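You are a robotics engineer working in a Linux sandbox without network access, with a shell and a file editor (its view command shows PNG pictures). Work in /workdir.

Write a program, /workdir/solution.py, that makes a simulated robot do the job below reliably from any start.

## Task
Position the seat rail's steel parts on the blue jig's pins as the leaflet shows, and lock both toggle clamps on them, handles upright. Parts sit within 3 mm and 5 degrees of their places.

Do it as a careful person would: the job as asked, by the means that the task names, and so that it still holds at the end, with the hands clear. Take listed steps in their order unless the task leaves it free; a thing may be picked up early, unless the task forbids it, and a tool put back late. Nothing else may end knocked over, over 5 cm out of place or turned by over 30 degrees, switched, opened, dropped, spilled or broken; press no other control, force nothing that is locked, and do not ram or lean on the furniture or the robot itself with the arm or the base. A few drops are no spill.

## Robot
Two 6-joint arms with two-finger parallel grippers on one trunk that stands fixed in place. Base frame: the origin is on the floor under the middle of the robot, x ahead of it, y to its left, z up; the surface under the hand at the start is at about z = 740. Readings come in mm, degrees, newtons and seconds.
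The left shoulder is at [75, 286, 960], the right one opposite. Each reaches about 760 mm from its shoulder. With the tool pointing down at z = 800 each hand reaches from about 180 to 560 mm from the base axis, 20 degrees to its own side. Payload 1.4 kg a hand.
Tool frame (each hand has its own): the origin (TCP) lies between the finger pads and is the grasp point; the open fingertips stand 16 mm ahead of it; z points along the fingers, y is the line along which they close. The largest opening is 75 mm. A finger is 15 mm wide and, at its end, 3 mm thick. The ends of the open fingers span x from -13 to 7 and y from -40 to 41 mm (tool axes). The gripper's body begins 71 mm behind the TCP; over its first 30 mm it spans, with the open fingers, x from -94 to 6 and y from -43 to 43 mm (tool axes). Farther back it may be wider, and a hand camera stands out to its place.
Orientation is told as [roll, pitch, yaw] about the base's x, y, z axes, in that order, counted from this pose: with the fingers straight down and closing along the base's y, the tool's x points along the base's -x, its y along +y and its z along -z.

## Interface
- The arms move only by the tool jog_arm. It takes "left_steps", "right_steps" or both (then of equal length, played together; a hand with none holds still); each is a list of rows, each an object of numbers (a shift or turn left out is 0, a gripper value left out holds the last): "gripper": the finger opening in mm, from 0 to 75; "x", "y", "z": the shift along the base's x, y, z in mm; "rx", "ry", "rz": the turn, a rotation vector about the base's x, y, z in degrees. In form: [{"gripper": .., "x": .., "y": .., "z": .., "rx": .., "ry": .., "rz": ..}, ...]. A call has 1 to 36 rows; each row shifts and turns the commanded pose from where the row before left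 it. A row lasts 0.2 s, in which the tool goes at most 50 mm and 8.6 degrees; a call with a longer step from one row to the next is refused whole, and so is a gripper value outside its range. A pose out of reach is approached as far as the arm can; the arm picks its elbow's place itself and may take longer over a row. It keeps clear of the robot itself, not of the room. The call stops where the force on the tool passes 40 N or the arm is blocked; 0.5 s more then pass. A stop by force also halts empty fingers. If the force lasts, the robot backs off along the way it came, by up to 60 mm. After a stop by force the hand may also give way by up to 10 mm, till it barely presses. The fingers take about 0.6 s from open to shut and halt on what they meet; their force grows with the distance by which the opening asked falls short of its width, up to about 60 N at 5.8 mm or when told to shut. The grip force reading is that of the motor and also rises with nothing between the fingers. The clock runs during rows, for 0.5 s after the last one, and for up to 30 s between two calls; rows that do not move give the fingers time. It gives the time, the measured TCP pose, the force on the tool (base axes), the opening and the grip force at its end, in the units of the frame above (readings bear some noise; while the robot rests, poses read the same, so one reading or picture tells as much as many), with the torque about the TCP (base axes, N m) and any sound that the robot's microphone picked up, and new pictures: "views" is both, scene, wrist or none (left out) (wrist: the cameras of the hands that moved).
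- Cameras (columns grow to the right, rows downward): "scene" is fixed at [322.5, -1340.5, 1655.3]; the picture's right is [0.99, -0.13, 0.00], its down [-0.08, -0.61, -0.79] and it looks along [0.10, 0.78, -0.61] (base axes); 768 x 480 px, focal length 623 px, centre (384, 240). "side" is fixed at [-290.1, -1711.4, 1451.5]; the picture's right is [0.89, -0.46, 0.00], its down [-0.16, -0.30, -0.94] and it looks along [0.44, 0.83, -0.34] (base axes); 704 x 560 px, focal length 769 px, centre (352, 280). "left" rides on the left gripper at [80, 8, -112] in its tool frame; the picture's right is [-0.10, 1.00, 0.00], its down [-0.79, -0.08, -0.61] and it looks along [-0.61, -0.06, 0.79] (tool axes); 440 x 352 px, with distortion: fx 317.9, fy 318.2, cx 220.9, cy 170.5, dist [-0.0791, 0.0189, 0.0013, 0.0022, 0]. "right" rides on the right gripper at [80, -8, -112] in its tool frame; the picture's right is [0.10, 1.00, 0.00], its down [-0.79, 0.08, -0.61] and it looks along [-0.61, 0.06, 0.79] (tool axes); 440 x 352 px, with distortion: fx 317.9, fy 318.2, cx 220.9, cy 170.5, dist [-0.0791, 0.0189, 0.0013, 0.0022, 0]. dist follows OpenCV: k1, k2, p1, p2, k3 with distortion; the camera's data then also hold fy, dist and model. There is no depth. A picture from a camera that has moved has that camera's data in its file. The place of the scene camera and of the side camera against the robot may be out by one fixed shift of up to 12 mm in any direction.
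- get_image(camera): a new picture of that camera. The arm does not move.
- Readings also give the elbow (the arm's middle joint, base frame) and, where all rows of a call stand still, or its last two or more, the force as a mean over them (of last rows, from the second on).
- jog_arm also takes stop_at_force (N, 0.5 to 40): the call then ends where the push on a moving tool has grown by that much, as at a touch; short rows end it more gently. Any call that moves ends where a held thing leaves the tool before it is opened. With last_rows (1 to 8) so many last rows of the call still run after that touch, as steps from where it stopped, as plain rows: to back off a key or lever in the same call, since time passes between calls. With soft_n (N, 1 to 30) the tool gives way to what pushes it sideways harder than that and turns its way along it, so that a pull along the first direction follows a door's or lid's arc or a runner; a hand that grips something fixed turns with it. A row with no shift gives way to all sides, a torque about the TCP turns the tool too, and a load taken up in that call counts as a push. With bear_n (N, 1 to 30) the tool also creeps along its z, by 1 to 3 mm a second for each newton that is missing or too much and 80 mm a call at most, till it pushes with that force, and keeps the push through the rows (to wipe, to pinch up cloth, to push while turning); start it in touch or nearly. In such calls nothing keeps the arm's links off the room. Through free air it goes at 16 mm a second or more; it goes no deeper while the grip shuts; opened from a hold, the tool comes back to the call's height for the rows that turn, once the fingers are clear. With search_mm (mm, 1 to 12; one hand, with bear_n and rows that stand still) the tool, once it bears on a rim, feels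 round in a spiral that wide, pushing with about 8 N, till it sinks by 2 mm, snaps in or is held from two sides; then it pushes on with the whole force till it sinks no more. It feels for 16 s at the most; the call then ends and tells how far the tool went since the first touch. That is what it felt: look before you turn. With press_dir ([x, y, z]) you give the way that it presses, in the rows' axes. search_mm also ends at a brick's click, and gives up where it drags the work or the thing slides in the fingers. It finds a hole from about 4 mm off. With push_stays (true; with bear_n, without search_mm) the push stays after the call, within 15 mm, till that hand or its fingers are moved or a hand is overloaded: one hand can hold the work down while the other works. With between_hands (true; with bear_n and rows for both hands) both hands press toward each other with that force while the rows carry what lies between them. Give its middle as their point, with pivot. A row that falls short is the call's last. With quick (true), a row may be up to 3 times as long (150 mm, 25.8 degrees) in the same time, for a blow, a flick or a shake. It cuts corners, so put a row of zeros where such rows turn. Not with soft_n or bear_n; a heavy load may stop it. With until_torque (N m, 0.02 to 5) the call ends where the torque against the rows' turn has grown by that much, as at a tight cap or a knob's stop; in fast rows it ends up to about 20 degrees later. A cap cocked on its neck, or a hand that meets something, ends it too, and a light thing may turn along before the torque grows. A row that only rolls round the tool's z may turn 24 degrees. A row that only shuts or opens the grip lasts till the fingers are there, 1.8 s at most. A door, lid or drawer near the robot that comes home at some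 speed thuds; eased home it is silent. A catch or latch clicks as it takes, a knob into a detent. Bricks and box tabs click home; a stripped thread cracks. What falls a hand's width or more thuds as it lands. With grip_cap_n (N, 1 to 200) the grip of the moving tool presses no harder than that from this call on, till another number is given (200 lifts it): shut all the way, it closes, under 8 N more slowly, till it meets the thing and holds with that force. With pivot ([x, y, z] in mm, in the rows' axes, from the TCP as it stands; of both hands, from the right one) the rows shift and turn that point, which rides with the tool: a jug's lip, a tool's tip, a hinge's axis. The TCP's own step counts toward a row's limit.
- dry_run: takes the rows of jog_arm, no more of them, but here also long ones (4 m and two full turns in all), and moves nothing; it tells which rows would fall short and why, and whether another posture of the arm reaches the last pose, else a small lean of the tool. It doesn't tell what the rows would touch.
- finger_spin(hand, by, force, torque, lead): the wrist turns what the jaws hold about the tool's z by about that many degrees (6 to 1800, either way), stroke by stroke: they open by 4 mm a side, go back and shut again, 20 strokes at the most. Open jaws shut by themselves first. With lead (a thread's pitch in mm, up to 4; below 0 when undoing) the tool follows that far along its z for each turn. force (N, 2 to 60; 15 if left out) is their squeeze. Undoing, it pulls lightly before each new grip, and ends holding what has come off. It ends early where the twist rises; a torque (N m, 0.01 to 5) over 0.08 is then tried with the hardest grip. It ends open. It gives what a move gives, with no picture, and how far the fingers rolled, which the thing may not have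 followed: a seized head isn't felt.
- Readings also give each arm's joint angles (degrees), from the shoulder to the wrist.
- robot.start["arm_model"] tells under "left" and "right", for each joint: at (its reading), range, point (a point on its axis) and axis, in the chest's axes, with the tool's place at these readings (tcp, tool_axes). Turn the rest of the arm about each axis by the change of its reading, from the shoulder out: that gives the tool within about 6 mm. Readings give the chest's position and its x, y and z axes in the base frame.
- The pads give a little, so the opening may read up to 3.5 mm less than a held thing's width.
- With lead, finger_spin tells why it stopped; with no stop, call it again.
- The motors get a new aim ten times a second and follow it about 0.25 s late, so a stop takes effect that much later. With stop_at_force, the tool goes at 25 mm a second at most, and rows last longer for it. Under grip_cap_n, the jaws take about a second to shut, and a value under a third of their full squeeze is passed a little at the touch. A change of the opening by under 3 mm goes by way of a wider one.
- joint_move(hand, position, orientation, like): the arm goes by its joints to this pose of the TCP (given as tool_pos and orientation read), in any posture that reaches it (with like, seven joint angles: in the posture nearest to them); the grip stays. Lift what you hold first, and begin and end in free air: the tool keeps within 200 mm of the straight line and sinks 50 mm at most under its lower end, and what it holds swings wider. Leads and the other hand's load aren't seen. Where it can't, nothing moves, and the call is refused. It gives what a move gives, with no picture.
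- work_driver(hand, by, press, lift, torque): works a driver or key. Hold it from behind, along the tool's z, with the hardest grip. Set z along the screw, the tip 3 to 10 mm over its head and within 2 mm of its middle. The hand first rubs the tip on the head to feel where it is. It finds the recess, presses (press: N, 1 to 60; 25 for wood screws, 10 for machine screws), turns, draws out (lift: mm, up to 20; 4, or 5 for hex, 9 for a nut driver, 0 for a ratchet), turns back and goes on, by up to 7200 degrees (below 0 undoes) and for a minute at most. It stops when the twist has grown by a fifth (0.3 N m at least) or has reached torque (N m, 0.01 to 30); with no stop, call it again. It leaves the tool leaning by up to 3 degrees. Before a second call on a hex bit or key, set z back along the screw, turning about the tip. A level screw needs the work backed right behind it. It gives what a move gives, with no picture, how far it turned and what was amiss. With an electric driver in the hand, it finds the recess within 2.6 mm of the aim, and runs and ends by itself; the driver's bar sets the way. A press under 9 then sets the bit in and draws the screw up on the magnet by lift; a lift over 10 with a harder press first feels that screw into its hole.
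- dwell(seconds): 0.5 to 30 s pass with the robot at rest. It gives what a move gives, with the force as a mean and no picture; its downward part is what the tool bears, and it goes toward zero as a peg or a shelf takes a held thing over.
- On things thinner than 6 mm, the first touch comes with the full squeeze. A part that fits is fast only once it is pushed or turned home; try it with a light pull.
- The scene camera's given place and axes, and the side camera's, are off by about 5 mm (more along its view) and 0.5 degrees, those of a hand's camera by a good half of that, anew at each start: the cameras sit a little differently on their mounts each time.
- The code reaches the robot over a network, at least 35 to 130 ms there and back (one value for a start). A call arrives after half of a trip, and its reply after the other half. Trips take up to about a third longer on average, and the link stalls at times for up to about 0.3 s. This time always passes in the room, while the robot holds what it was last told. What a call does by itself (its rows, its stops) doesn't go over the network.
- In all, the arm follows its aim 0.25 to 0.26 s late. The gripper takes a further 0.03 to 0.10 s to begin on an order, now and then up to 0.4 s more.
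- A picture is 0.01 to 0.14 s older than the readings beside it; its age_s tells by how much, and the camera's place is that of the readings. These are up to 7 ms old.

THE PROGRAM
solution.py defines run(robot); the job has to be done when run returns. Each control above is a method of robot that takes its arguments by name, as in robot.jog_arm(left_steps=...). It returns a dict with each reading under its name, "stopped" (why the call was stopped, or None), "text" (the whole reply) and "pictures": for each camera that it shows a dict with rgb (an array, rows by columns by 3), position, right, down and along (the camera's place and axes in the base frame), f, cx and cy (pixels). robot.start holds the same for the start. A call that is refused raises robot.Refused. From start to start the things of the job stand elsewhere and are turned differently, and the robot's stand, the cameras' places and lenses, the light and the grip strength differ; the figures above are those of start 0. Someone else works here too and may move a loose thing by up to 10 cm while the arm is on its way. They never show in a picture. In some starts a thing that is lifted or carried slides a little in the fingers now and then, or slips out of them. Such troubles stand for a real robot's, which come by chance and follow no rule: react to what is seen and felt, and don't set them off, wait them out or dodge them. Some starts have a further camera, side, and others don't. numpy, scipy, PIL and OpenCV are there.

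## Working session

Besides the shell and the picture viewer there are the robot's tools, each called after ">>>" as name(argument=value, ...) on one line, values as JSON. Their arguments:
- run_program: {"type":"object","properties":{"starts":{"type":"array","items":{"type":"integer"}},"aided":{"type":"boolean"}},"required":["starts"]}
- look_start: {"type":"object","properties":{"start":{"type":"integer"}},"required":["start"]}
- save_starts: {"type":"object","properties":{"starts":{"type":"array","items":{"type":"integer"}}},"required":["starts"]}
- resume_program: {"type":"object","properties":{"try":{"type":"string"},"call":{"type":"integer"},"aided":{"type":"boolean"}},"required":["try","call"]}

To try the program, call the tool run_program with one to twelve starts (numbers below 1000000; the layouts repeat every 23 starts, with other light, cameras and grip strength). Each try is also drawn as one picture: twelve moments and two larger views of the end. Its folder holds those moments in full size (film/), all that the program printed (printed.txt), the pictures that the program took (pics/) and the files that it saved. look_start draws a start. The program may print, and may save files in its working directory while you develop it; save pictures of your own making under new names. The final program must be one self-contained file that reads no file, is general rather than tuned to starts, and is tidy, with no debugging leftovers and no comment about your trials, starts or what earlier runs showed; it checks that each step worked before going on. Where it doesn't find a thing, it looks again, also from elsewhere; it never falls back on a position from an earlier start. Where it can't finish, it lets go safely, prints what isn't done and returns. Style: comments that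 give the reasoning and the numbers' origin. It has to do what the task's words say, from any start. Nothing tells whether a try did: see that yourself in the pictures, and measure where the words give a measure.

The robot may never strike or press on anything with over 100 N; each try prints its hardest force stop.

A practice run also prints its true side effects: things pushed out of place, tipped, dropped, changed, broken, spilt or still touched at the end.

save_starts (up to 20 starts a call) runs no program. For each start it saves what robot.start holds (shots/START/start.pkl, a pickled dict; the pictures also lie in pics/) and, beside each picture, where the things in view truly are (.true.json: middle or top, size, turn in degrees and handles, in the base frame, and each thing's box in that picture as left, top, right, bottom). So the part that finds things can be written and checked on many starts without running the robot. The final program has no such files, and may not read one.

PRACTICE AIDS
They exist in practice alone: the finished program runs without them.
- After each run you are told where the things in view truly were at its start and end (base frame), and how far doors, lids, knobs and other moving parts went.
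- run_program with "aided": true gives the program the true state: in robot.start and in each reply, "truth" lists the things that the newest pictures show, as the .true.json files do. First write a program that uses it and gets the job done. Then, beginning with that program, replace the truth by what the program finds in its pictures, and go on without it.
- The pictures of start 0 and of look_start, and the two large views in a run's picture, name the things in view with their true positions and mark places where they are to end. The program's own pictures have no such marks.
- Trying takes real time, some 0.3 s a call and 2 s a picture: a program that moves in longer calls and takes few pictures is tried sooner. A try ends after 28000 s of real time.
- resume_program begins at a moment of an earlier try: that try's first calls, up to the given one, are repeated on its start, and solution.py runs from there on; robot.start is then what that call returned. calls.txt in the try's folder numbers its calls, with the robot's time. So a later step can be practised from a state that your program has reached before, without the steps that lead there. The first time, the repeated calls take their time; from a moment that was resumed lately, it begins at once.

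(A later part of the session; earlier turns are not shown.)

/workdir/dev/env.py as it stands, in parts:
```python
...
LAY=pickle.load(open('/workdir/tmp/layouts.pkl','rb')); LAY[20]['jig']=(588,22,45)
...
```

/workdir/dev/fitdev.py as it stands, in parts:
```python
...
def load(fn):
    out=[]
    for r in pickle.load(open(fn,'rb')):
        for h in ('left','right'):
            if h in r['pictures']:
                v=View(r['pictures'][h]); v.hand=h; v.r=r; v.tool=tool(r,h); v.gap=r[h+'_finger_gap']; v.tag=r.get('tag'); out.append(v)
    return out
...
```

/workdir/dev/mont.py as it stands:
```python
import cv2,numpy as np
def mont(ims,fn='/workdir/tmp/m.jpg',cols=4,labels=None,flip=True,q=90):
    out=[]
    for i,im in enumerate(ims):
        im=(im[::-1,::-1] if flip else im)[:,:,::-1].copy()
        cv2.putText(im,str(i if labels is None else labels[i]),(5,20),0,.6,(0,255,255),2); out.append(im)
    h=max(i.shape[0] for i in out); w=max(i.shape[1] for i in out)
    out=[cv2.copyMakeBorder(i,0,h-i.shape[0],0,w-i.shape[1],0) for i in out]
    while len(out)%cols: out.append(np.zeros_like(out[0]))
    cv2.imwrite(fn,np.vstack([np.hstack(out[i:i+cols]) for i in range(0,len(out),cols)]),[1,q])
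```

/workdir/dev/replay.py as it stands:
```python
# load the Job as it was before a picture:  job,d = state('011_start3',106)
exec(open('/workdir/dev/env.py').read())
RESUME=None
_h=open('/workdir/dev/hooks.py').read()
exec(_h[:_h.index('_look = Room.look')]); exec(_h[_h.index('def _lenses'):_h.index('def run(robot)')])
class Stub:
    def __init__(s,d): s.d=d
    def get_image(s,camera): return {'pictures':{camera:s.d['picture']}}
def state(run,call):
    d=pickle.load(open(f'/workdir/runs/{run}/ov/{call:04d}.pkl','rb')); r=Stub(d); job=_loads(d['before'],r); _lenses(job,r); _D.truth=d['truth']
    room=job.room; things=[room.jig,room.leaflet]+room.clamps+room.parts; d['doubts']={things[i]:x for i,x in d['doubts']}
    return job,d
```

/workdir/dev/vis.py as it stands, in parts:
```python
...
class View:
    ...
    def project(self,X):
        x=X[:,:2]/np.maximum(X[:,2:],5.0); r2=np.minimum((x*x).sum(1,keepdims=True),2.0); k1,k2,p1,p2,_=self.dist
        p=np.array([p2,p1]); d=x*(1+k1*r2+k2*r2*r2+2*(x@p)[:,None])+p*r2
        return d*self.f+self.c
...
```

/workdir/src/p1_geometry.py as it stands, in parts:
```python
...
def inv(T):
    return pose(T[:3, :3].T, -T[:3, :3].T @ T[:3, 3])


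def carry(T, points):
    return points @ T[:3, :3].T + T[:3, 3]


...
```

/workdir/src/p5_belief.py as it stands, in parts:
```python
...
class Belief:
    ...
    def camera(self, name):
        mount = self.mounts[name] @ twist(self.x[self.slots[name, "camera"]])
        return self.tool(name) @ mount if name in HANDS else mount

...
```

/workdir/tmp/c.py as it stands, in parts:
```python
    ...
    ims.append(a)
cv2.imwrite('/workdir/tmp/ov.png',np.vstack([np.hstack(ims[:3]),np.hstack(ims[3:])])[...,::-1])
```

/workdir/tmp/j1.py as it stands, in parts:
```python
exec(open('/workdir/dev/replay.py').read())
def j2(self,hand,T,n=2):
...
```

```bash
cd /workdir; grep -l "left the tool" runs/*/printed.txt runs/*/dev.txt | grep -v 042; for f in $(grep -l "left the tool" runs/*/dev.txt | grep -v 042); do echo == $f; grep -B6 -A3 "!! .*left the tool" $f | grep -E "put |!!|look .*\*|pick" | cut -c1-260; done; tail -5 runs/038_start62/calls.txt | cut -c1-400
```

```text
runs/011_start3/printed.txt
runs/019_start10/printed.txt
runs/019_start15/printed.txt
runs/027_start10/printed.txt
runs/027_start26/printed.txt
runs/031_start26/printed.txt
runs/035_start10/printed.txt
runs/035_start42/printed.txt
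runs/037_start55/printed.txt
runs/038_start54/printed.txt
runs/038_start56/printed.txt
runs/038_start62/printed.txt
runs/011_start3/dev.txt
runs/019_start10/dev.txt
runs/019_start15/dev.txt
runs/021_start10/dev.txt
runs/022_start10/dev.txt
runs/027_start10/dev.txt
runs/027_start26/dev.txt
runs/030_start26/dev.txt
runs/031_start26/dev.txt
runs/032_start10/dev.txt
runs/032_start11/dev.txt
runs/032_start19/dev.txt
runs/032_start26/dev.txt
runs/033_start10/dev.txt
runs/033_start19/dev.txt
runs/033_start26/dev.txt
runs/034_start10/dev.txt
runs/034_start19/dev.txt
runs/034_start26/dev.txt
runs/034_start42/dev.txt
runs/035_start10/dev.txt
runs/035_start42/dev.txt
runs/037_start55/dev.txt
== runs/011_start3/dev.txt
[ 264    790s]     !! stopped in row 15 (right hand): the held thing left the tool; the commanded pose is now the measured one | stopped in row 15 (right hand): the held thing left the tool; the commanded pose is now the measured one
[ 264    790s] pick SETBACK stopped in row 15 (right hand): the held thing left the tool; the commanded pose is now the measured one
== runs/019_start10/dev.txt
[ 217    788s]     !! stopped in row 6 (right hand): the held thing left the tool; the commanded pose is now the measured one | stopped in row 6 (right hand): the held thing left the tool; the commanded pose is now the measured one
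[ 217    788s] pick SETBACK stopped in row 6 (right hand): the held thing left the tool; the commanded pose is now the measured one
[ 235    848s]     !! stopped in row 6 (right hand): the held thing left the tool; the commanded pose is now the measured one | stopped in row 6 (right hand): the held thing left the tool; the commanded pose is now the measured one
[ 235    848s] pick SETBACK stopped in row 6 (right hand): the held thing left the tool; the commanded pose is now the measured one
[ 250    892s]     !! stopped in row 6 (right hand): the held thing left the tool; the commanded pose is now the measured one | stopped in row 6 (right hand): the held thing left the tool; the commanded pose is now the measured one
[ 250    892s] pick SETBACK stopped in row 6 (right hand): the held thing left the tool; the commanded pose is now the measured one
[ 265    927s]     !! stopped in row 6 (right hand): the held thing left the tool; the commanded pose is now the measured one | stopped in row 6 (right hand): the held thing left the tool; the commanded pose is now the measured one
[ 265    927s] pick SETBACK stopped in row 6 (right hand): the held thing left the tool; the commanded pose is now the measured one
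[ 293    999s]     !! stopped in row 6 (right hand): the held thing left the tool; the commanded pose is now the measured one | stopped in row 6 (right hand): the held thing left the tool; the commanded pose is now the measured one
[ 293    999s] pick SETBACK stopped in row 6 (right hand): the held thing left the tool; the commanded pose is now the measured one
[ 308   1038s]     !! stopped in row 6 (right hand): the held thing left the tool; the commanded pose is now the measured one | stopped in row 6 (right hand): the held thing left the tool; the commanded pose is now the measured one
[ 308   1038s] pick SETBACK stopped in row 6 (right hand): the held thing left the tool; the commanded pose is now the measured one
[ 323   1078s]     !! stopped in row 6 (right hand): the held thing left the tool; the commanded pose is now the measured one | stopped in row 6 (right hand): the held thing left the tool; the commanded pose is now the measured one
[ 323   1078s] pick SETBACK stopped in row 6 (right hand): the held thing left the tool; the commanded pose is now the measured one
[ 337   1113s]     !! stopped in row 6 (right hand): the held thing left the tool; the commanded pose is now the measured one | stopped in row 6 (right hand): the held thing left the tool; the commanded pose is now the measured one
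[ 337   1113s] pick SETBACK stopped in row 6 (right hand): the held thing left the tool; the commanded pose is now the measured one
[ 352   1154s]     !! stopped in row 6 (right hand): the held thing left the tool; the commanded pose is now the measured one | stopped in row 6 (right hand): the held thing left the tool; the commanded pose is now the measured one
[ 352   1154s] pick SETBACK stopped in row 6 (right hand): the held thing left the tool; the commanded pose is now the measured one
[ 380   1229s]     !! stopped in row 6 (right hand): the held thing left the tool; the commanded pose is now the measured one | stopped in row 6 (right hand): the held thing left the tool; the commanded pose is now the measured one
[ 380   1229s] pick SETBACK stopped in row 6 (right hand): the held thing left the tool; the commanded pose is now the measured one
[ 395   1269s]     !! stopped in row 6 (right hand): the held thing left the tool; the commanded pose is now the measured one | stopped in row 6 (right hand): the held thing left the tool; the commanded pose is now the measured one
[ 395   1269s] pick SETBACK stopped in row 6 (right hand): the held thing left the tool; the commanded pose is now the measured one
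[ 409   1304s]     !! stopped in row 6 (right hand): the held thing left the tool; the commanded pose is now the measured one | stopped in row 6 (right hand): the held thing left the tool; the commanded pose is now the measured one
[ 409   1304s] pick SETBACK stopped in row 6 (right hand): the held thing left the tool; the commanded pose is now the measured one
[ 423   1341s]     !! stopped in row 6 (right hand): the held thing left the tool; the commanded pose is now the measured one | stopped in row 6 (right hand): the held thing left the tool; the commanded pose is now the measured one
[ 423   1341s] pick SETBACK stopped in row 6 (right hand): the held thing left the tool; the commanded pose is now the measured one
[ 437   1379s]     !! stopped in row 6 (right hand): the held thing left the tool; the commanded pose is now the measured one | stopped in row 6 (right hand): the held thing left the tool; the commanded pose is now the measured one
[ 437   1379s] pick SETBACK stopped in row 6 (right hand): the held thing left the tool; the commanded pose is now the measured one
== runs/019_start15/dev.txt
[ 311   1015s]   look right: panel* q0.48 sh0.6 s3D e[-12.4  56.8  10.1] -0d tilt11/10 (1 calls, cpu 0.9)
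[ 311   1015s] put panel right jig[ 0.   0.  59.8]@0
[ 314   1038s]     !! stopped in row 15 (right hand): the held thing left the tool; the commanded pose is now the measured one | stopped in row 15 (right hand): the held thing left the tool; the commanded pose is now the measured one
[ 314   1038s] put SETBACK stopped in row 15 (right hand): the held thing left the tool; the commanded pose is now the measured one
== runs/021_start10/dev.txt
[ 218    783s]   !! stopped in row 6 (right hand): the held thing left the tool; the commanded pose is now the measured one | right joints allow a turn about the tool's z of: [80.0, -160.0]
[ 266    923s]   !! stopped in row 6 (right hand): the held thing left the tool; the commanded pose is now the measured one | right joints allow a turn about the tool's z of: [80.0, -160.0]
[ 278    960s]   !! stopped in row 6 (right hand): the held thing left the tool; the commanded pose is now the measured one | right joints allow a turn about the tool's z of: [80.0, -160.0]
[ 290    998s]   !! stopped in row 5 (right hand): the held thing left the tool; the commanded pose is now the measured one | right joints allow a turn about the tool's z of: [80.0, -150.0]
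[ 303   1039s]   !! stopped in row 5 (right hand): the held thing left the tool; the commanded pose is now the measured one | right joints allow a turn about the tool's z of: [70.0, -160.0]
[ 315   1079s]   !! stopped in row 6 (right hand): the held thing left the tool; the commanded pose is now the measured one | right joints allow a turn about the tool's z of: [80.0, -160.0]
== runs/022_start10/dev.txt
[ 215    774s]   !! stopped in row 5 (right hand): the held thing left the tool; the commanded pose is now the measured one | right joints allow a turn about the tool's z of: [80.0, -160.0]
[ 224    798s]   !! stopped in row 4 (right hand): the held thing left the tool; the commanded pose is now the measured one | right joints allow a turn about the tool's z of: [80.0, -160.0]
[ 249    863s]   !! stopped in row 8 (right hand): the held thing left the tool; the commanded pose is now the measured one | right joints allow a turn about the tool's z of: [80.0, -160.0]
[ 258    888s]   !! stopped in row 5 (right hand): the held thing left the tool; the commanded pose is now the measured one | right joints allow a turn about the tool's z of: [80.0, -160.0]
[ 267    912s]   !! stopped in row 7 (right hand): the held thing left the tool; the commanded pose is now the measured one | right joints allow a turn about the tool's z of: [80.0, -160.0]
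[ 276    936s]   !! stopped in row 7 (right hand): the held thing left the tool; the commanded pose is now the measured one | right joints allow a turn about the tool's z of: [80.0, -160.0]
[ 285    961s]   !! stopped in row 6 (right hand): the held thing left the tool; the commanded pose is now the measured one | right joints allow a turn about the tool's z of: [80.0, -160.0]
[ 294    986s]   !! stopped in row 6 (right hand): the held thing left the tool; the commanded pose is now the measured one | right joints allow a turn about the tool's z of: [80.0, -160.0]
[ 303   1010s]   !! stopped in row 9 (right hand): the held thing left the tool; the commanded pose is now the measured one | right joints allow a turn about the tool's z of: [80.0, -160.0]
== runs/027_start10/dev.txt
[ 244    780s]   look right: panel* q0.65 sh0.5 s4 e[-2.8  2.8  0.4] 0d tilt3/0 (1 calls, cpu 0.7)
[ 244    780s] put panel right jig[ 0.   0.  59.8]@0
[ 245    788s]     !! stopped in row 31 (right hand): the held thing left the tool; the commanded pose is now the measured one | right joints allow a turn about the tool's z of: [20.0, -210.0]
[ 246    789s] put SETBACK stopped in row 31 (right hand): the held thing left the tool; the commanded pose is now the measured one
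== runs/027_start26/dev.txt
[ 203    627s]   look right: panel* q0.67 sh0.5 s5 e[ 5.7 -0.7 -1. ] 1d tilt3/0 (1 calls, cpu 0.5)
[ 203    627s] put panel right jig[ 0.   0.  59.8]@0
[ 205    639s]     !! stopped in row 12 (right hand): the held thing left the tool; the commanded pose is now the measured one | right joints allow a turn about the tool's z of: [190.0, -50.0]
[ 206    640s] put SETBACK stopped in row 12 (right hand): the held thing left the tool; the commanded pose is now the measured one
== runs/030_start26/dev.txt
[ 236    690s]   !! stopped in row 8 (right hand): the held thing left the tool; the commanded pose is now the measured one | right joints allow a turn about the tool's z of: [190.0, -50.0]
== runs/031_start26/dev.txt
[ 227    787s] !! stopped in row 3 (right hand): the held thing left the tool; the commanded pose is now the measured one | right joints allow a turn about the tool's z of: [70.0, -170.0]
[ 240    821s]   !! stopped in row 9 (right hand): the held thing left the tool; the commanded pose is now the measured one | right joints allow a turn about the tool's z of: [70.0, -170.0]
== runs/032_start10/dev.txt
[  49    166s]   !! stopped in row 6 (right hand): the held thing left the tool; the commanded pose is now the measured one | right joints allow a turn about the tool's z of: [90.0, -150.0]
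[  58    184s]   !! stopped in row 6 (right hand): the held thing left the tool; the commanded pose is now the measured one | right joints allow a turn about the tool's z of: [90.0, -150.0]
[  67    202s]   !! stopped in row 6 (right hand): the held thing left the tool; the commanded pose is now the measured one | right joints allow a turn about the tool's z of: [90.0, -150.0]
[  78    226s]   !! stopped in row 7 (right hand): the held thing left the tool; the commanded pose is now the measured one | right joints allow a turn about the tool's z of: [90.0, -150.0]
[  88    249s]   !! stopped in row 6 (right hand): the held thing left the tool; the commanded pose is now the measured one | right joints allow a turn about the tool's z of: [90.0, -150.0]
[  97    268s]   !! stopped in row 9 (right hand): the held thing left the tool; the commanded pose is now the measured one | right joints allow a turn about the tool's z of: [90.0, -150.0]
[ 122    326s] !! stopped in row 4 (right hand): the held thing left the tool; the commanded pose is now the measured one | right joints allow a turn about the tool's z of: [90.0, -150.0]
[ 134    358s]   !! stopped in row 7 (right hand): the held thing left the tool; the commanded pose is now the measured one | right joints allow a turn about the tool's z of: [90.0, -150.0]
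[ 144    378s] !! stopped in row 4 (right hand): the held thing left the tool; the commanded pose is now the measured one | right joints allow a turn about the tool's z of: [90.0, -150.0]
[ 155    406s]   !! stopped in row 8 (right hand): the held thing left the tool; the commanded pose is now the measured one | right joints allow a turn about the tool's z of: [90.0, -150.0]
[ 170    448s] !! stopped in row 4 (right hand): the held thing left the tool; the commanded pose is now the measured one | right joints allow a turn about the tool's z of: [90.0, -150.0]
[ 182    483s]   !! stopped in row 9 (right hand): the held thing left the tool; the commanded pose is now the measured one | right joints allow a turn about the tool's z of: [90.0, -150.0]
[ 205    537s]   !! stopped in row 6 (right hand): the held thing left the tool; the commanded pose is now the measured one | right joints allow a turn about the tool's z of: [90.0, -150.0]
[ 218    570s]   !! stopped in row 7 (right hand): the held thing left the tool; the commanded pose is now the measured one | right joints allow a turn about the tool's z of: [90.0, -150.0]
[ 227    589s]   !! stopped in row 8 (right hand): the held thing left the tool; the commanded pose is now the measured one | right joints allow a turn about the tool's z of: [90.0, -150.0]
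[ 238    617s]   !! stopped in row 7 (right hand): the held thing left the tool; the commanded pose is now the measured one | right joints allow a turn about the tool's z of: [90.0, -150.0]
[ 249    640s]   !! stopped in row 8 (right hand): the held thing left the tool; the commanded pose is now the measured one | right joints allow a turn about the tool's z of: [90.0, -150.0]
[ 301    797s]   !! stopped in row 5 (right hand): the held thing left the tool; the commanded pose is now the measured one | right joints allow a turn about the tool's z of: [90.0, -150.0]
[ 313    830s]   !! stopped in row 5 (right hand): the held thing left the tool; the commanded pose is now the measured one | right joints allow a turn about the tool's z of: [90.0, -150.0]
< truncated lines 125-221 >
...ured one | right joints allow a turn about the tool's z of: [80.0, -160.0]
[ 419   1038s]   !! stopped in row 4 (right hand): the held thing left the tool; the commanded pose is now the measured one | right joints allow a turn about the tool's z of: [80.0, -160.0]
== runs/033_start19/dev.txt
[  54    179s] !! stopped in row 10 (right hand): the held thing left the tool; the commanded pose is now the measured one | right joints allow a turn about the tool's z of: [130.0, -100.0]
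[  95    272s]   !! stopped in row 4 (right hand): the held thing left the tool; the commanded pose is now the measured one | right joints allow a turn about the tool's z of: [50.0, -190.0]
[ 108    304s]   !! stopped in row 4 (right hand): the held thing left the tool; the commanded pose is now the measured one | right joints allow a turn about the tool's z of: [50.0, -190.0]
[ 126    342s]   !! stopped in row 4 (right hand): the held thing left the tool; the commanded pose is now the measured one | right joints allow a turn about the tool's z of: [50.0, -190.0]
[ 149    402s] !! stopped in row 1 (right hand): the held thing left the tool; the commanded pose is now the measured one | right joints allow a turn about the tool's z of: [50.0, -190.0]
[ 163    439s]   !! stopped in row 4 (right hand): the held thing left the tool; the commanded pose is now the measured one | right joints allow a turn about the tool's z of: [50.0, -190.0]
[ 182    481s]   !! stopped in row 4 (right hand): the held thing left the tool; the commanded pose is now the measured one | right joints allow a turn about the tool's z of: [50.0, -190.0]
[ 195    514s]   !! stopped in row 4 (right hand): the held thing left the tool; the commanded pose is now the measured one | right joints allow a turn about the tool's z of: [50.0, -190.0]
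[ 208    547s]   !! stopped in row 4 (right hand): the held thing left the tool; the commanded pose is now the measured one | right joints allow a turn about the tool's z of: [50.0, -190.0]
[ 221    579s]   !! stopped in row 3 (right hand): the held thing left the tool; the commanded pose is now the measured one | right joints allow a turn about the tool's z of: [50.0, -190.0]
[ 239    617s]   !! stopped in row 4 (right hand): the held thing left the tool; the commanded pose is now the measured one | right joints allow a turn about the tool's z of: [50.0, -190.0]
[ 252    650s]   !! stopped in row 4 (right hand): the held thing left the tool; the commanded pose is now the measured one | right joints allow a turn about the tool's z of: [50.0, -190.0]
[ 276    711s]   !! stopped in row 4 (right hand): the held thing left the tool; the commanded pose is now the measured one | right joints allow a turn about the tool's z of: [50.0, -190.0]
[ 294    750s]   !! stopped in row 4 (right hand): the held thing left the tool; the commanded pose is now the measured one | right joints allow a turn about the tool's z of: [50.0, -190.0]
[ 307    782s]   !! stopped in row 4 (right hand): the held thing left the tool; the commanded pose is now the measured one | right joints allow a turn about the tool's z of: [50.0, -190.0]
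[ 320    814s]   !! stopped in row 4 (right hand): the held thing left the tool; the commanded pose is now the measured one | right joints allow a turn about the tool's z of: [50.0, -190.0]
[ 333    847s]   !! stopped in row 4 (right hand): the held thing left the tool; the commanded pose is now the measured one | right joints allow a turn about the tool's z of: [50.0, -190.0]
[ 351    885s]   !! stopped in row 4 (right hand): the held thing left the tool; the commanded pose is now the measured one | right joints allow a turn about the tool's z of: [50.0, -190.0]
[ 364    917s]   !! stopped in row 4 (right hand): the held thing left the tool; the commanded pose is now the measured one | right joints allow a turn about the tool's z of: [50.0, -190.0]
[ 377    950s]   !! stopped in row 3 (right hand): the held thing left the tool; the commanded pose is now the measured one | right joints allow a turn about the tool's z of: [50.0, -190.0]
[ 390    982s]   !! stopped in row 4 (right hand): the held thing left the tool; the commanded pose is now the measured one | right joints allow a turn about the tool's z of: [50.0, -190.0]
[ 408   1020s]   !! stopped in row 4 (right hand): the held thing left the tool; the commanded pose is now the measured one | right joints allow a turn about the tool's z of: [50.0, -190.0]
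[ 421   1051s]   !! stopped in row 4 (right hand): the held thing left the tool; the commanded pose is now the measured one | right joints allow a turn about the tool's z of: [40.0, -190.0]
== runs/033_start26/dev.txt
[  86    236s]   !! stopped in row 4 (right hand): the held thing left the tool; the commanded pose is now the measured one | right joints allow a turn about the tool's z of: [60.0, -180.0]
[  99    268s]   !! stopped in row 4 (right hand): the held thing left the tool; the commanded pose is now the measured one | right joints allow a turn about the tool's z of: [60.0, -180.0]
[ 117    305s]   !! stopped in row 4 (right hand): the held thing left the tool; the commanded pose is now the measured one | right joints allow a turn about the tool's z of: [60.0, -180.0]
[ 141    365s]   !! stopped in row 3 (right hand): the held thing left the tool; the commanded pose is now the measured one | right joints allow a turn about the tool's z of: [60.0, -180.0]
[ 154    397s]   !! stopped in row 4 (right hand): the held thing left the tool; the commanded pose is now the measured one | right joints allow a turn about the tool's z of: [60.0, -180.0]
[ 172    434s]   !! stopped in row 5 (right hand): the held thing left the tool; the commanded pose is now the measured one | right joints allow a turn about the tool's z of: [60.0, -180.0]
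[ 185    466s]   !! stopped in row 5 (right hand): the held thing left the tool; the commanded pose is now the measured one | right joints allow a turn about the tool's z of: [60.0, -180.0]
[ 198    498s]   !! stopped in row 5 (right hand): the held thing left the tool; the commanded pose is now the measured one | right joints allow a turn about the tool's z of: [60.0, -180.0]
[ 211    530s]   !! stopped in row 3 (right hand): the held thing left the tool; the commanded pose is now the measured one | right joints allow a turn about the tool's z of: [60.0, -180.0]
[ 229    568s]   !! stopped in row 4 (right hand): the held thing left the tool; the commanded pose is now the measured one | right joints allow a turn about the tool's z of: [60.0, -180.0]
[ 242    599s]   !! stopped in row 5 (right hand): the held thing left the tool; the commanded pose is now the measured one | right joints allow a turn about the tool's z of: [60.0, -180.0]
[ 260    637s]   !! stopped in row 4 (right hand): the held thing left the tool; the commanded pose is now the measured one | right joints allow a turn about the tool's z of: [60.0, -180.0]
[ 273    668s]   !! stopped in row 4 (right hand): the held thing left the tool; the commanded pose is now the measured one | right joints allow a turn about the tool's z of: [60.0, -170.0]
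[ 291    706s]   !! stopped in row 4 (right hand): the held thing left the tool; the commanded pose is now the measured one | right joints allow a turn about the tool's z of: [60.0, -170.0]
[ 304    738s]   !! stopped in row 4 (right hand): the held thing left the tool; the commanded pose is now the measured one | right joints allow a turn about the tool's z of: [70.0, -170.0]
== runs/034_start10/dev.txt
[  39    126s]   !! stopped in row 6 (right hand): the held thing left the tool; the commanded pose is now the measured one | right joints allow a turn about the tool's z of: [80.0, -160.0]
[  55    155s]   !! stopped in row 8 (right hand): the held thing left the tool; the commanded pose is now the measured one | right joints allow a turn about the tool's z of: [80.0, -160.0]
[ 103    292s]   !! stopped in row 5 (right hand): the held thing left the tool; the commanded pose is now the measured one | right joints allow a turn about the tool's z of: [80.0, -160.0]
[ 150    421s]   !! stopped in row 5 (right hand): the held thing left the tool; the commanded pose is now the measured one | right joints allow a turn about the tool's z of: [80.0, -160.0]
[ 171    478s] !! stopped in row 8 (right hand): the held thing left the tool; the commanded pose is now the measured one | right joints allow a turn about the tool's z of: [170.0, -70.0]
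[ 216    595s]   !! stopped in row 5 (right hand): the held thing left the tool; the commanded pose is now the measured one | right joints allow a turn about the tool's z of: [80.0, -160.0]
[ 264    730s]   !! stopped in row 7 (right hand): the held thing left the tool; the commanded pose is now the measured one | right joints allow a turn about the tool's z of: [80.0, -160.0]
[ 309    854s]   !! stopped in row 8 (right hand): the held thing left the tool; the commanded pose is now the measured one | right joints allow a turn about the tool's z of: [80.0, -160.0]
[ 355    981s]   !! stopped in row 5 (right hand): the held thing left the tool; the commanded pose is now the measured one | right joints allow a turn about the tool's z of: [80.0, -160.0]
== runs/034_start19/dev.txt
[ 149    483s] !! stopped in row 11 (right hand): the held thing left the tool; the commanded pose is now the measured one | right joints allow a turn about the tool's z of: [50.0, -190.0]
[ 253    799s] !! stopped in row 5 (right hand): the held thing left the tool; the commanded pose is now the measured one | right joints allow a turn about the tool's z of: [50.0, -190.0]
[ 272    844s] !! stopped in row 12 (right hand): the held thing left the tool; the commanded pose is now the measured one | right joints allow a turn about the tool's z of: [60.0, -180.0]
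[ 318    975s] !! stopped in row 9 (right hand): the held thing left the tool; the commanded pose is now the measured one | right joints allow a turn about the tool's z of: [70.0, -170.0]
[ 363   1103s] !! stopped in row 8 (right hand): the held thing left the tool; the commanded pose is now the measured one | right joints allow a turn about the tool's z of: [60.0, -180.0]
== runs/034_start26/dev.txt
[  43    140s]   !! stopped in row 7 (right hand): the held thing left the tool; the commanded pose is now the measured one | right joints allow a turn about the tool's z of: [70.0, -180.0]
[ 112    334s]   !! stopped in row 5 (right hand): the held thing left the tool; the commanded pose is now the measured one | right joints allow a turn about the tool's z of: [70.0, -170.0]
[ 161    476s]   !! stopped in row 6 (right hand): the held thing left the tool; the commanded pose is now the measured one | right joints allow a turn about the tool's z of: [70.0, -170.0]
[ 179    520s]   !! stopped in row 15 (right hand): the held thing left the tool; the commanded pose is now the measured one | right joints allow a turn about the tool's z of: [160.0, -80.0]
[ 198    569s] !! stopped in row 21 (right hand): the held thing left the tool; the commanded pose is now the measured one | right joints allow a turn about the tool's z of: [70.0, -170.0]
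[ 214    598s]   !! stopped in row 6 (right hand): the held thing left the tool; the commanded pose is now the measured one | right joints allow a turn about the tool's z of: [70.0, -170.0]
[ 259    721s]   !! stopped in row 7 (right hand): the held thing left the tool; the commanded pose is now the measured one | right joints allow a turn about the tool's z of: [70.0, -170.0]
[ 364   1031s] !! stopped in row 9 (right hand): the held thing left the tool; the commanded pose is now the measured one | right joints allow a turn about the tool's z of: [70.0, -170.0]
== runs/034_start42/dev.txt
[  40    135s]   !! stopped in row 7 (right hand): the held thing left the tool; the commanded pose is now the measured one | right joints allow a turn about the tool's z of: [40.0, -190.0]
[ 110    328s]   !! stopped in row 6 (right hand): the held thing left the tool; the commanded pose is now the measured one | right joints allow a turn about the tool's z of: [40.0, -190.0]
[ 154    444s]   !! stopped in row 6 (right hand): the held thing left the tool; the commanded pose is now the measured one | right joints allow a turn about the tool's z of: [50.0, -190.0]
[ 220    624s]   !! stopped in row 6 (right hand): the held thing left the tool; the commanded pose is now the measured one | right joints allow a turn about the tool's z of: [50.0, -190.0]
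[ 265    753s] !! stopped in row 29 (right hand): the held thing left the tool; the commanded pose is now the measured one | right joints allow a turn about the tool's z of: [60.0, -180.0]
[ 321    926s]   !! stopped in row 11 (right hand): the held thing left the tool; the commanded pose is now the measured one | right joints allow a turn about the tool's z of: [50.0, -190.0]
[ 366   1045s]   !! stopped in row 5 (right hand): the held thing left the tool; the commanded pose is now the measured one | right joints allow a turn about the tool's z of: [50.0, -190.0]
== runs/035_start10/dev.txt
[ 293    954s]   look left: seat * q0.68 sh0.8 s3 e[-0.2  5.  -0.8] -0d tilt1/0 (1 calls, cpu 0.6)
[ 293    954s] put seat bracket left jig[ 0. 90. 64.]@0
[ 294    958s]     !! stopped in row 12 (left hand): the held thing left the tool; the commanded pose is now the measured one | left joints allow a turn about the tool's z of: [100.0, -130.0] / heard: thud
[ 295    959s] put SETBACK stopped in row 12 (left hand): the held thing left the tool; the commanded pose is now the measured one
== runs/035_start42/dev.txt
[ 305    981s]   look right: seat * q0.61 sh0.9 s6 e[1.6 3.  0.1] -0d tilt2/0 (1 calls, cpu 0.5)
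[ 305    981s] put seat bracket right table[ 497.6 -495.7  740. ]@-11
[ 307    986s]     !! stopped in row 3 (right hand): the held thing left the tool; the commanded pose is now the measured one | right joints allow a turn about the tool's z of: [120.0, -110.0]
[ 308    987s] put SETBACK stopped in row 3 (right hand): the held thing left the tool; the commanded pose is now the measured one
== runs/037_start55/dev.txt
[ 179    598s]   look left: jig q0.61 sh0.1 s3; nut* q0.61 sh0.6 s1 e[-12.5   3.8  -0.3] 0d tilt1/2 (1 calls, cpu 0.7)
[ 179    598s] put nut left table[389.2  66.8 740. ]@-116
[ 181    611s]     !! stopped in row 19 (left hand): the held thing left the tool; the commanded pose is now the measured one | left joints allow a turn about the tool's z of: [80.0, -160.0] / heard: thud
[ 182    612s] put SETBACK stopped in row 19 (left hand): the held thing left the tool; the commanded pose is now the measured one
461 1398.7 s jog_arm
462 1401.8 s jog_arm
463 1407.1 s jog_arm
464 1407.1 s get_image
465 1412.4 s jog_arm
```

```bash
cd /workdir; export OMP_NUM_THREADS=1; (python3 tmp/plan.py $(seq 0 2 22) > tmp/planA.txt 2>&1 &) ; python3 tmp/plan.py $(seq 1 2 21) > tmp/planB.txt 2>&1; sleep 20; cat tmp/planA.txt tmp/planB.txt | sort -n; python3 -c "
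exec(open('/workdir/dev/env.py').read())
for s in range(23): print(s, np.round(LAY[s]['jig']), end='; ')
print(); print(LAY[20])"
```

```text
0 12s seL9p10> chL13p10> chR3p-10 buR3p20 buR3p20 nuR9p10 nuR10p10 paR1p12 seR1p10 seR18p-0s0,-19,19> seR2p20 beR2p10 R R
1 7s chR2p-0 buR3p20 buL12p-20> buR3p20 nuR9p10 nuR9p10 paR1p12 seR3p30 seL9p20> seR2p20 beR2p20 R R
2 6s chR1p-0 buR6p-10 buR9p-10 nuR9p10 nuR14p10 paR1p12 seR5p-0e seR6p50 beR2p-0 R R
3 7s chR1p-0 buR3p20 buR4p10 nuR9p10 nuR9p10 paR1p12 seR4p40 seL12p30> seR2p30 beR2p20 R R
4 9s chL11p-0> chR4p-10 buR3p20 buL10p-10> buR3p20 nuR9p10 nuR10p10 paR1p12 seR2p-0 seL16p50e> seR2p30 beR2p10 R R
5 9s chL1p-0 buL3p20 buL10p-0> buL3p20 nuL14p30 nuR23p-20> nuL10p10 paR12p-0> paL4p6 seL1p10 seR3p40 beL3p-10 L L
6 7s chR8p20 buR3p20 buR10p-10> buR3p20 nuR9p10 nuR10p30 paR1p12 seR3p30 seL4p50 beR3p20 R R
7 7s chR8p20 buR3p20 buL10p-0> buR3p20 nuR10p30 nuR26p50> nuR10p30 paR1p12 seR2p20 seR3p40 beR2p10 R R
8 8s chL4p-10 buL3p20 buR20p40e> buL3p20 nuL9p10 nuL10p30 paR9p12> paL1p12 seR2p20 seL7p10e beR12p30 L R
9 11s chR1p-0 buR3p20 buR3p20 nuR11p30 nuL23p-19s-4,2,1> nuR9p10 paR2p-0 seR2p30 seL11p30> seR2p20 beR2p10 R R
10 9s chR4p10 buR4p10 buR14p-0e> buR3p20 nuR22p-20> nuR9p10 nuR22p-30> nuR9p10 paR1p12 seR2p-10 seL6p50 beR2p-0 R R
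11 10s chR3p-0 buR3p20 buL12p40> buR3p20 nuR9p10 nuL27p-23s15,-6,1> nuR10p10 paR1p12 seR2p30 seL9p20> seR2p20 beR2p20 R R
12 12s chL10p-0> chR3p-0 buL5p40 buL14p40> buR4p20 nuR9p10 nuR10p30 paR2p17 seL3p40 seR12p-30> seR2p10 beR8p14s2,-10,11 L R
13 12s chR4p10 buR3p20 buL10p20> buR3p20 nuR10p10 nuR24p-36s2,-1,12> nuR10p10 paR1p12 seR3p20 seL9p-0> seR1p10 beR4p-0 R R
14 8s chR1p-0 buR4p30 buR5p-0 nuR9p10 nuR23p-30> nuR10p10 paR1p12 seR2p30 seL16p30e> seR2p30 beR2p10 R R
15 9s chR1p-0 buR3p20 buL10p20> buR3p20 nuL21p-20> nuR10p10 nuR23p50> nuR9p10 paR1p12 seR2p30 seL4p50 beR2p10 R R
16 7s chL12p-0> chR5p-10 buR3p30 buR7p10 nuR9p10 nuR10p30 paR2p17 seR3p40 seL16p54s0,-1,0> seR3p30 beR2p20 L R
17 8s chL8p-0> chR1p-0 buR3p20 buL4p30 nuR9p10 nuR9p10 paR7p-0 seR1p10 seL9p20> seR1p10 beR2p10 R R
18 7s chR3p-0 buR4p30 buL13p40> buR3p20 nuR10p30 nuR10p30 paR2p17 seR4p30 seL10p40> seR2p20 beR4p20 L R
19 10s chR8p20 buL4p40 buR10p-10> buR3p20 nuR9p10 nuR10p10 paR1p12 seL8p-0> seR1p10 seR12p30e> seR2p20 beR2p10 R R
20 8s **chan[264. 256.]** buR4p40 buR6p40 **nut[ 607. -242.]** **nut[347.  51.]** **pane[ 745. -328.]** seL12p-30e> seL2p-20 **seat[ 792. -204.]** beR4p40 R R
21 7s chL12p-0> chR4p-10 buR3p20 buR5p-0 nuR10p30 nuL11p30 paR1p12 seR2p30 seR3p30 beR7p10e L R
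22 21s chL17p-15s0,0,3> chL5p10 buR22p-10> buR11p40 buL24p-28s-39,21,20> buR3p20 nuR11p10 nuL25p-10> nuL9p10 paR21p-10W> paR6p-0 seR1p10 seL2p30 beR2p-0 R R
0 [ 532. -200.    0.]; 1 [ 532. -200.    0.]; 2 [ 432. -250.    0.]; 3 [ 482. -200.    0.]; 4 [ 482. -200.    0.]; 5 [432. 200.   0.]; 6 [ 532. -150.    0.]; 7 [ 532. -200.    0.]; 8 [482.  50.   0.]; 9 [ 482. -200.    0.]; 10 [ 432. -250.    0.]; 11 [ 532. -200.    0.]; 12 [ 532. -100.    0.]; 13 [ 482. -150.    0.]; 14 [ 482. -250.    0.]; 15 [ 482. -200.    0.]; 16 [ 532. -100.    0.]; 17 [ 482. -150.    0.]; 18 [ 532. -100.    0.]; 19 [ 482. -150.    0.]; 20 [588  22  45]; 21 [482. -50.   0.]; 22 [382. -50.   0.]; 
{'jig': (588, 22, 45), 'parts': [('channel', 264.0, 256.0, 27.0), ('panel', 745.0, -328.0, 136.0), ('bulkhead', 392.0, -89.0, -21.0), ('nut', 607.0, -242.0, -110.0), ('seat', 437.0, 237.0, 101.0), ('bulkhead', 423.0, 19.0, 100.0), ('nut', 347.0, 51.0, -23.0), ('seat', 789.0, -201.0, 140.0), ('belt', 475.0, -53.0, 42.0), ('leaflet', 705.0, 293.0, -40.0)]}
```

```bash
cd /workdir; cat > tmp/d1.py <<'EOF'
exec(open('/workdir/dev/replay.py').read())
import re
cases=[]
for r in sorted(glob.glob('runs/042_*')):
    run=r[5:]; txt=open(r+'/dev.txt').read()
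    for m in re.finditer(r'\[ *(\d+) +\d+s\] DROP (\d+) (\d) ([a-z ]+) from \[([^\]]*)\] true \[([^\]]*)\] tilt (\d+) .* known (\w+)',txt):
        cases.append(dict(run=run,call=int(m[1]),first=int(m[2]),n=int(m[3]),kind=m[4],at=np.array(m[5].split(),float),c=np.array(eval(m[6])),tilt=int(m[7]),known=m[8]=='True'))
pickle.dump(cases,open('tmp/drops.pkl','wb'))
ims=[]
for c in cases:
    if c['n']==0 and (not c['known'] or 10<c['tilt']<170) and c['c'][2]>700:
        d=pickle.load(open(f"runs/{c['run']}/ov/{c['call']:04d}.pkl",'rb')); job,d=state(c['run'],c['call']); v=View(d['camera'],d['picture'])
        u=v.project(carry(inv(job.belief.camera(d['camera'])),c['c']))
        im=cv2.getRectSubPix((255*(v.rgb/255.)**0.7).astype(np.uint8),(110,110),tuple(map(float,u))); im=cv2.resize(im,None,fx=2,fy=2,interpolation=cv2.INTER_CUBIC)
        cv2.putText(im,f"{c['run'][9:]}:{c['call']} {c['kind'][:4]} {c['tilt']}",(2,12),0,0.45,(255,0,0),1); ims.append(im)
while len(ims)%6: ims.append(ims[0]*0)
cv2.imwrite('tmp/ov.png',np.vstack([np.hstack(ims[i:i+6]) for i in range(0,len(ims),6)])[...,::-1])
print(json.dumps(d['truth'][0]))
EOF
OMP_NUM_THREADS=1 python3 tmp/d1.py
```

```text
{"name": "deep rail channel", "centre": [404.0, 454.0, 753.0], "size": [240.0, 84.0, 26.0], "yaw": -137.0, "tilt": 0, "foot_top_z": [740.0, 766.0]}
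```

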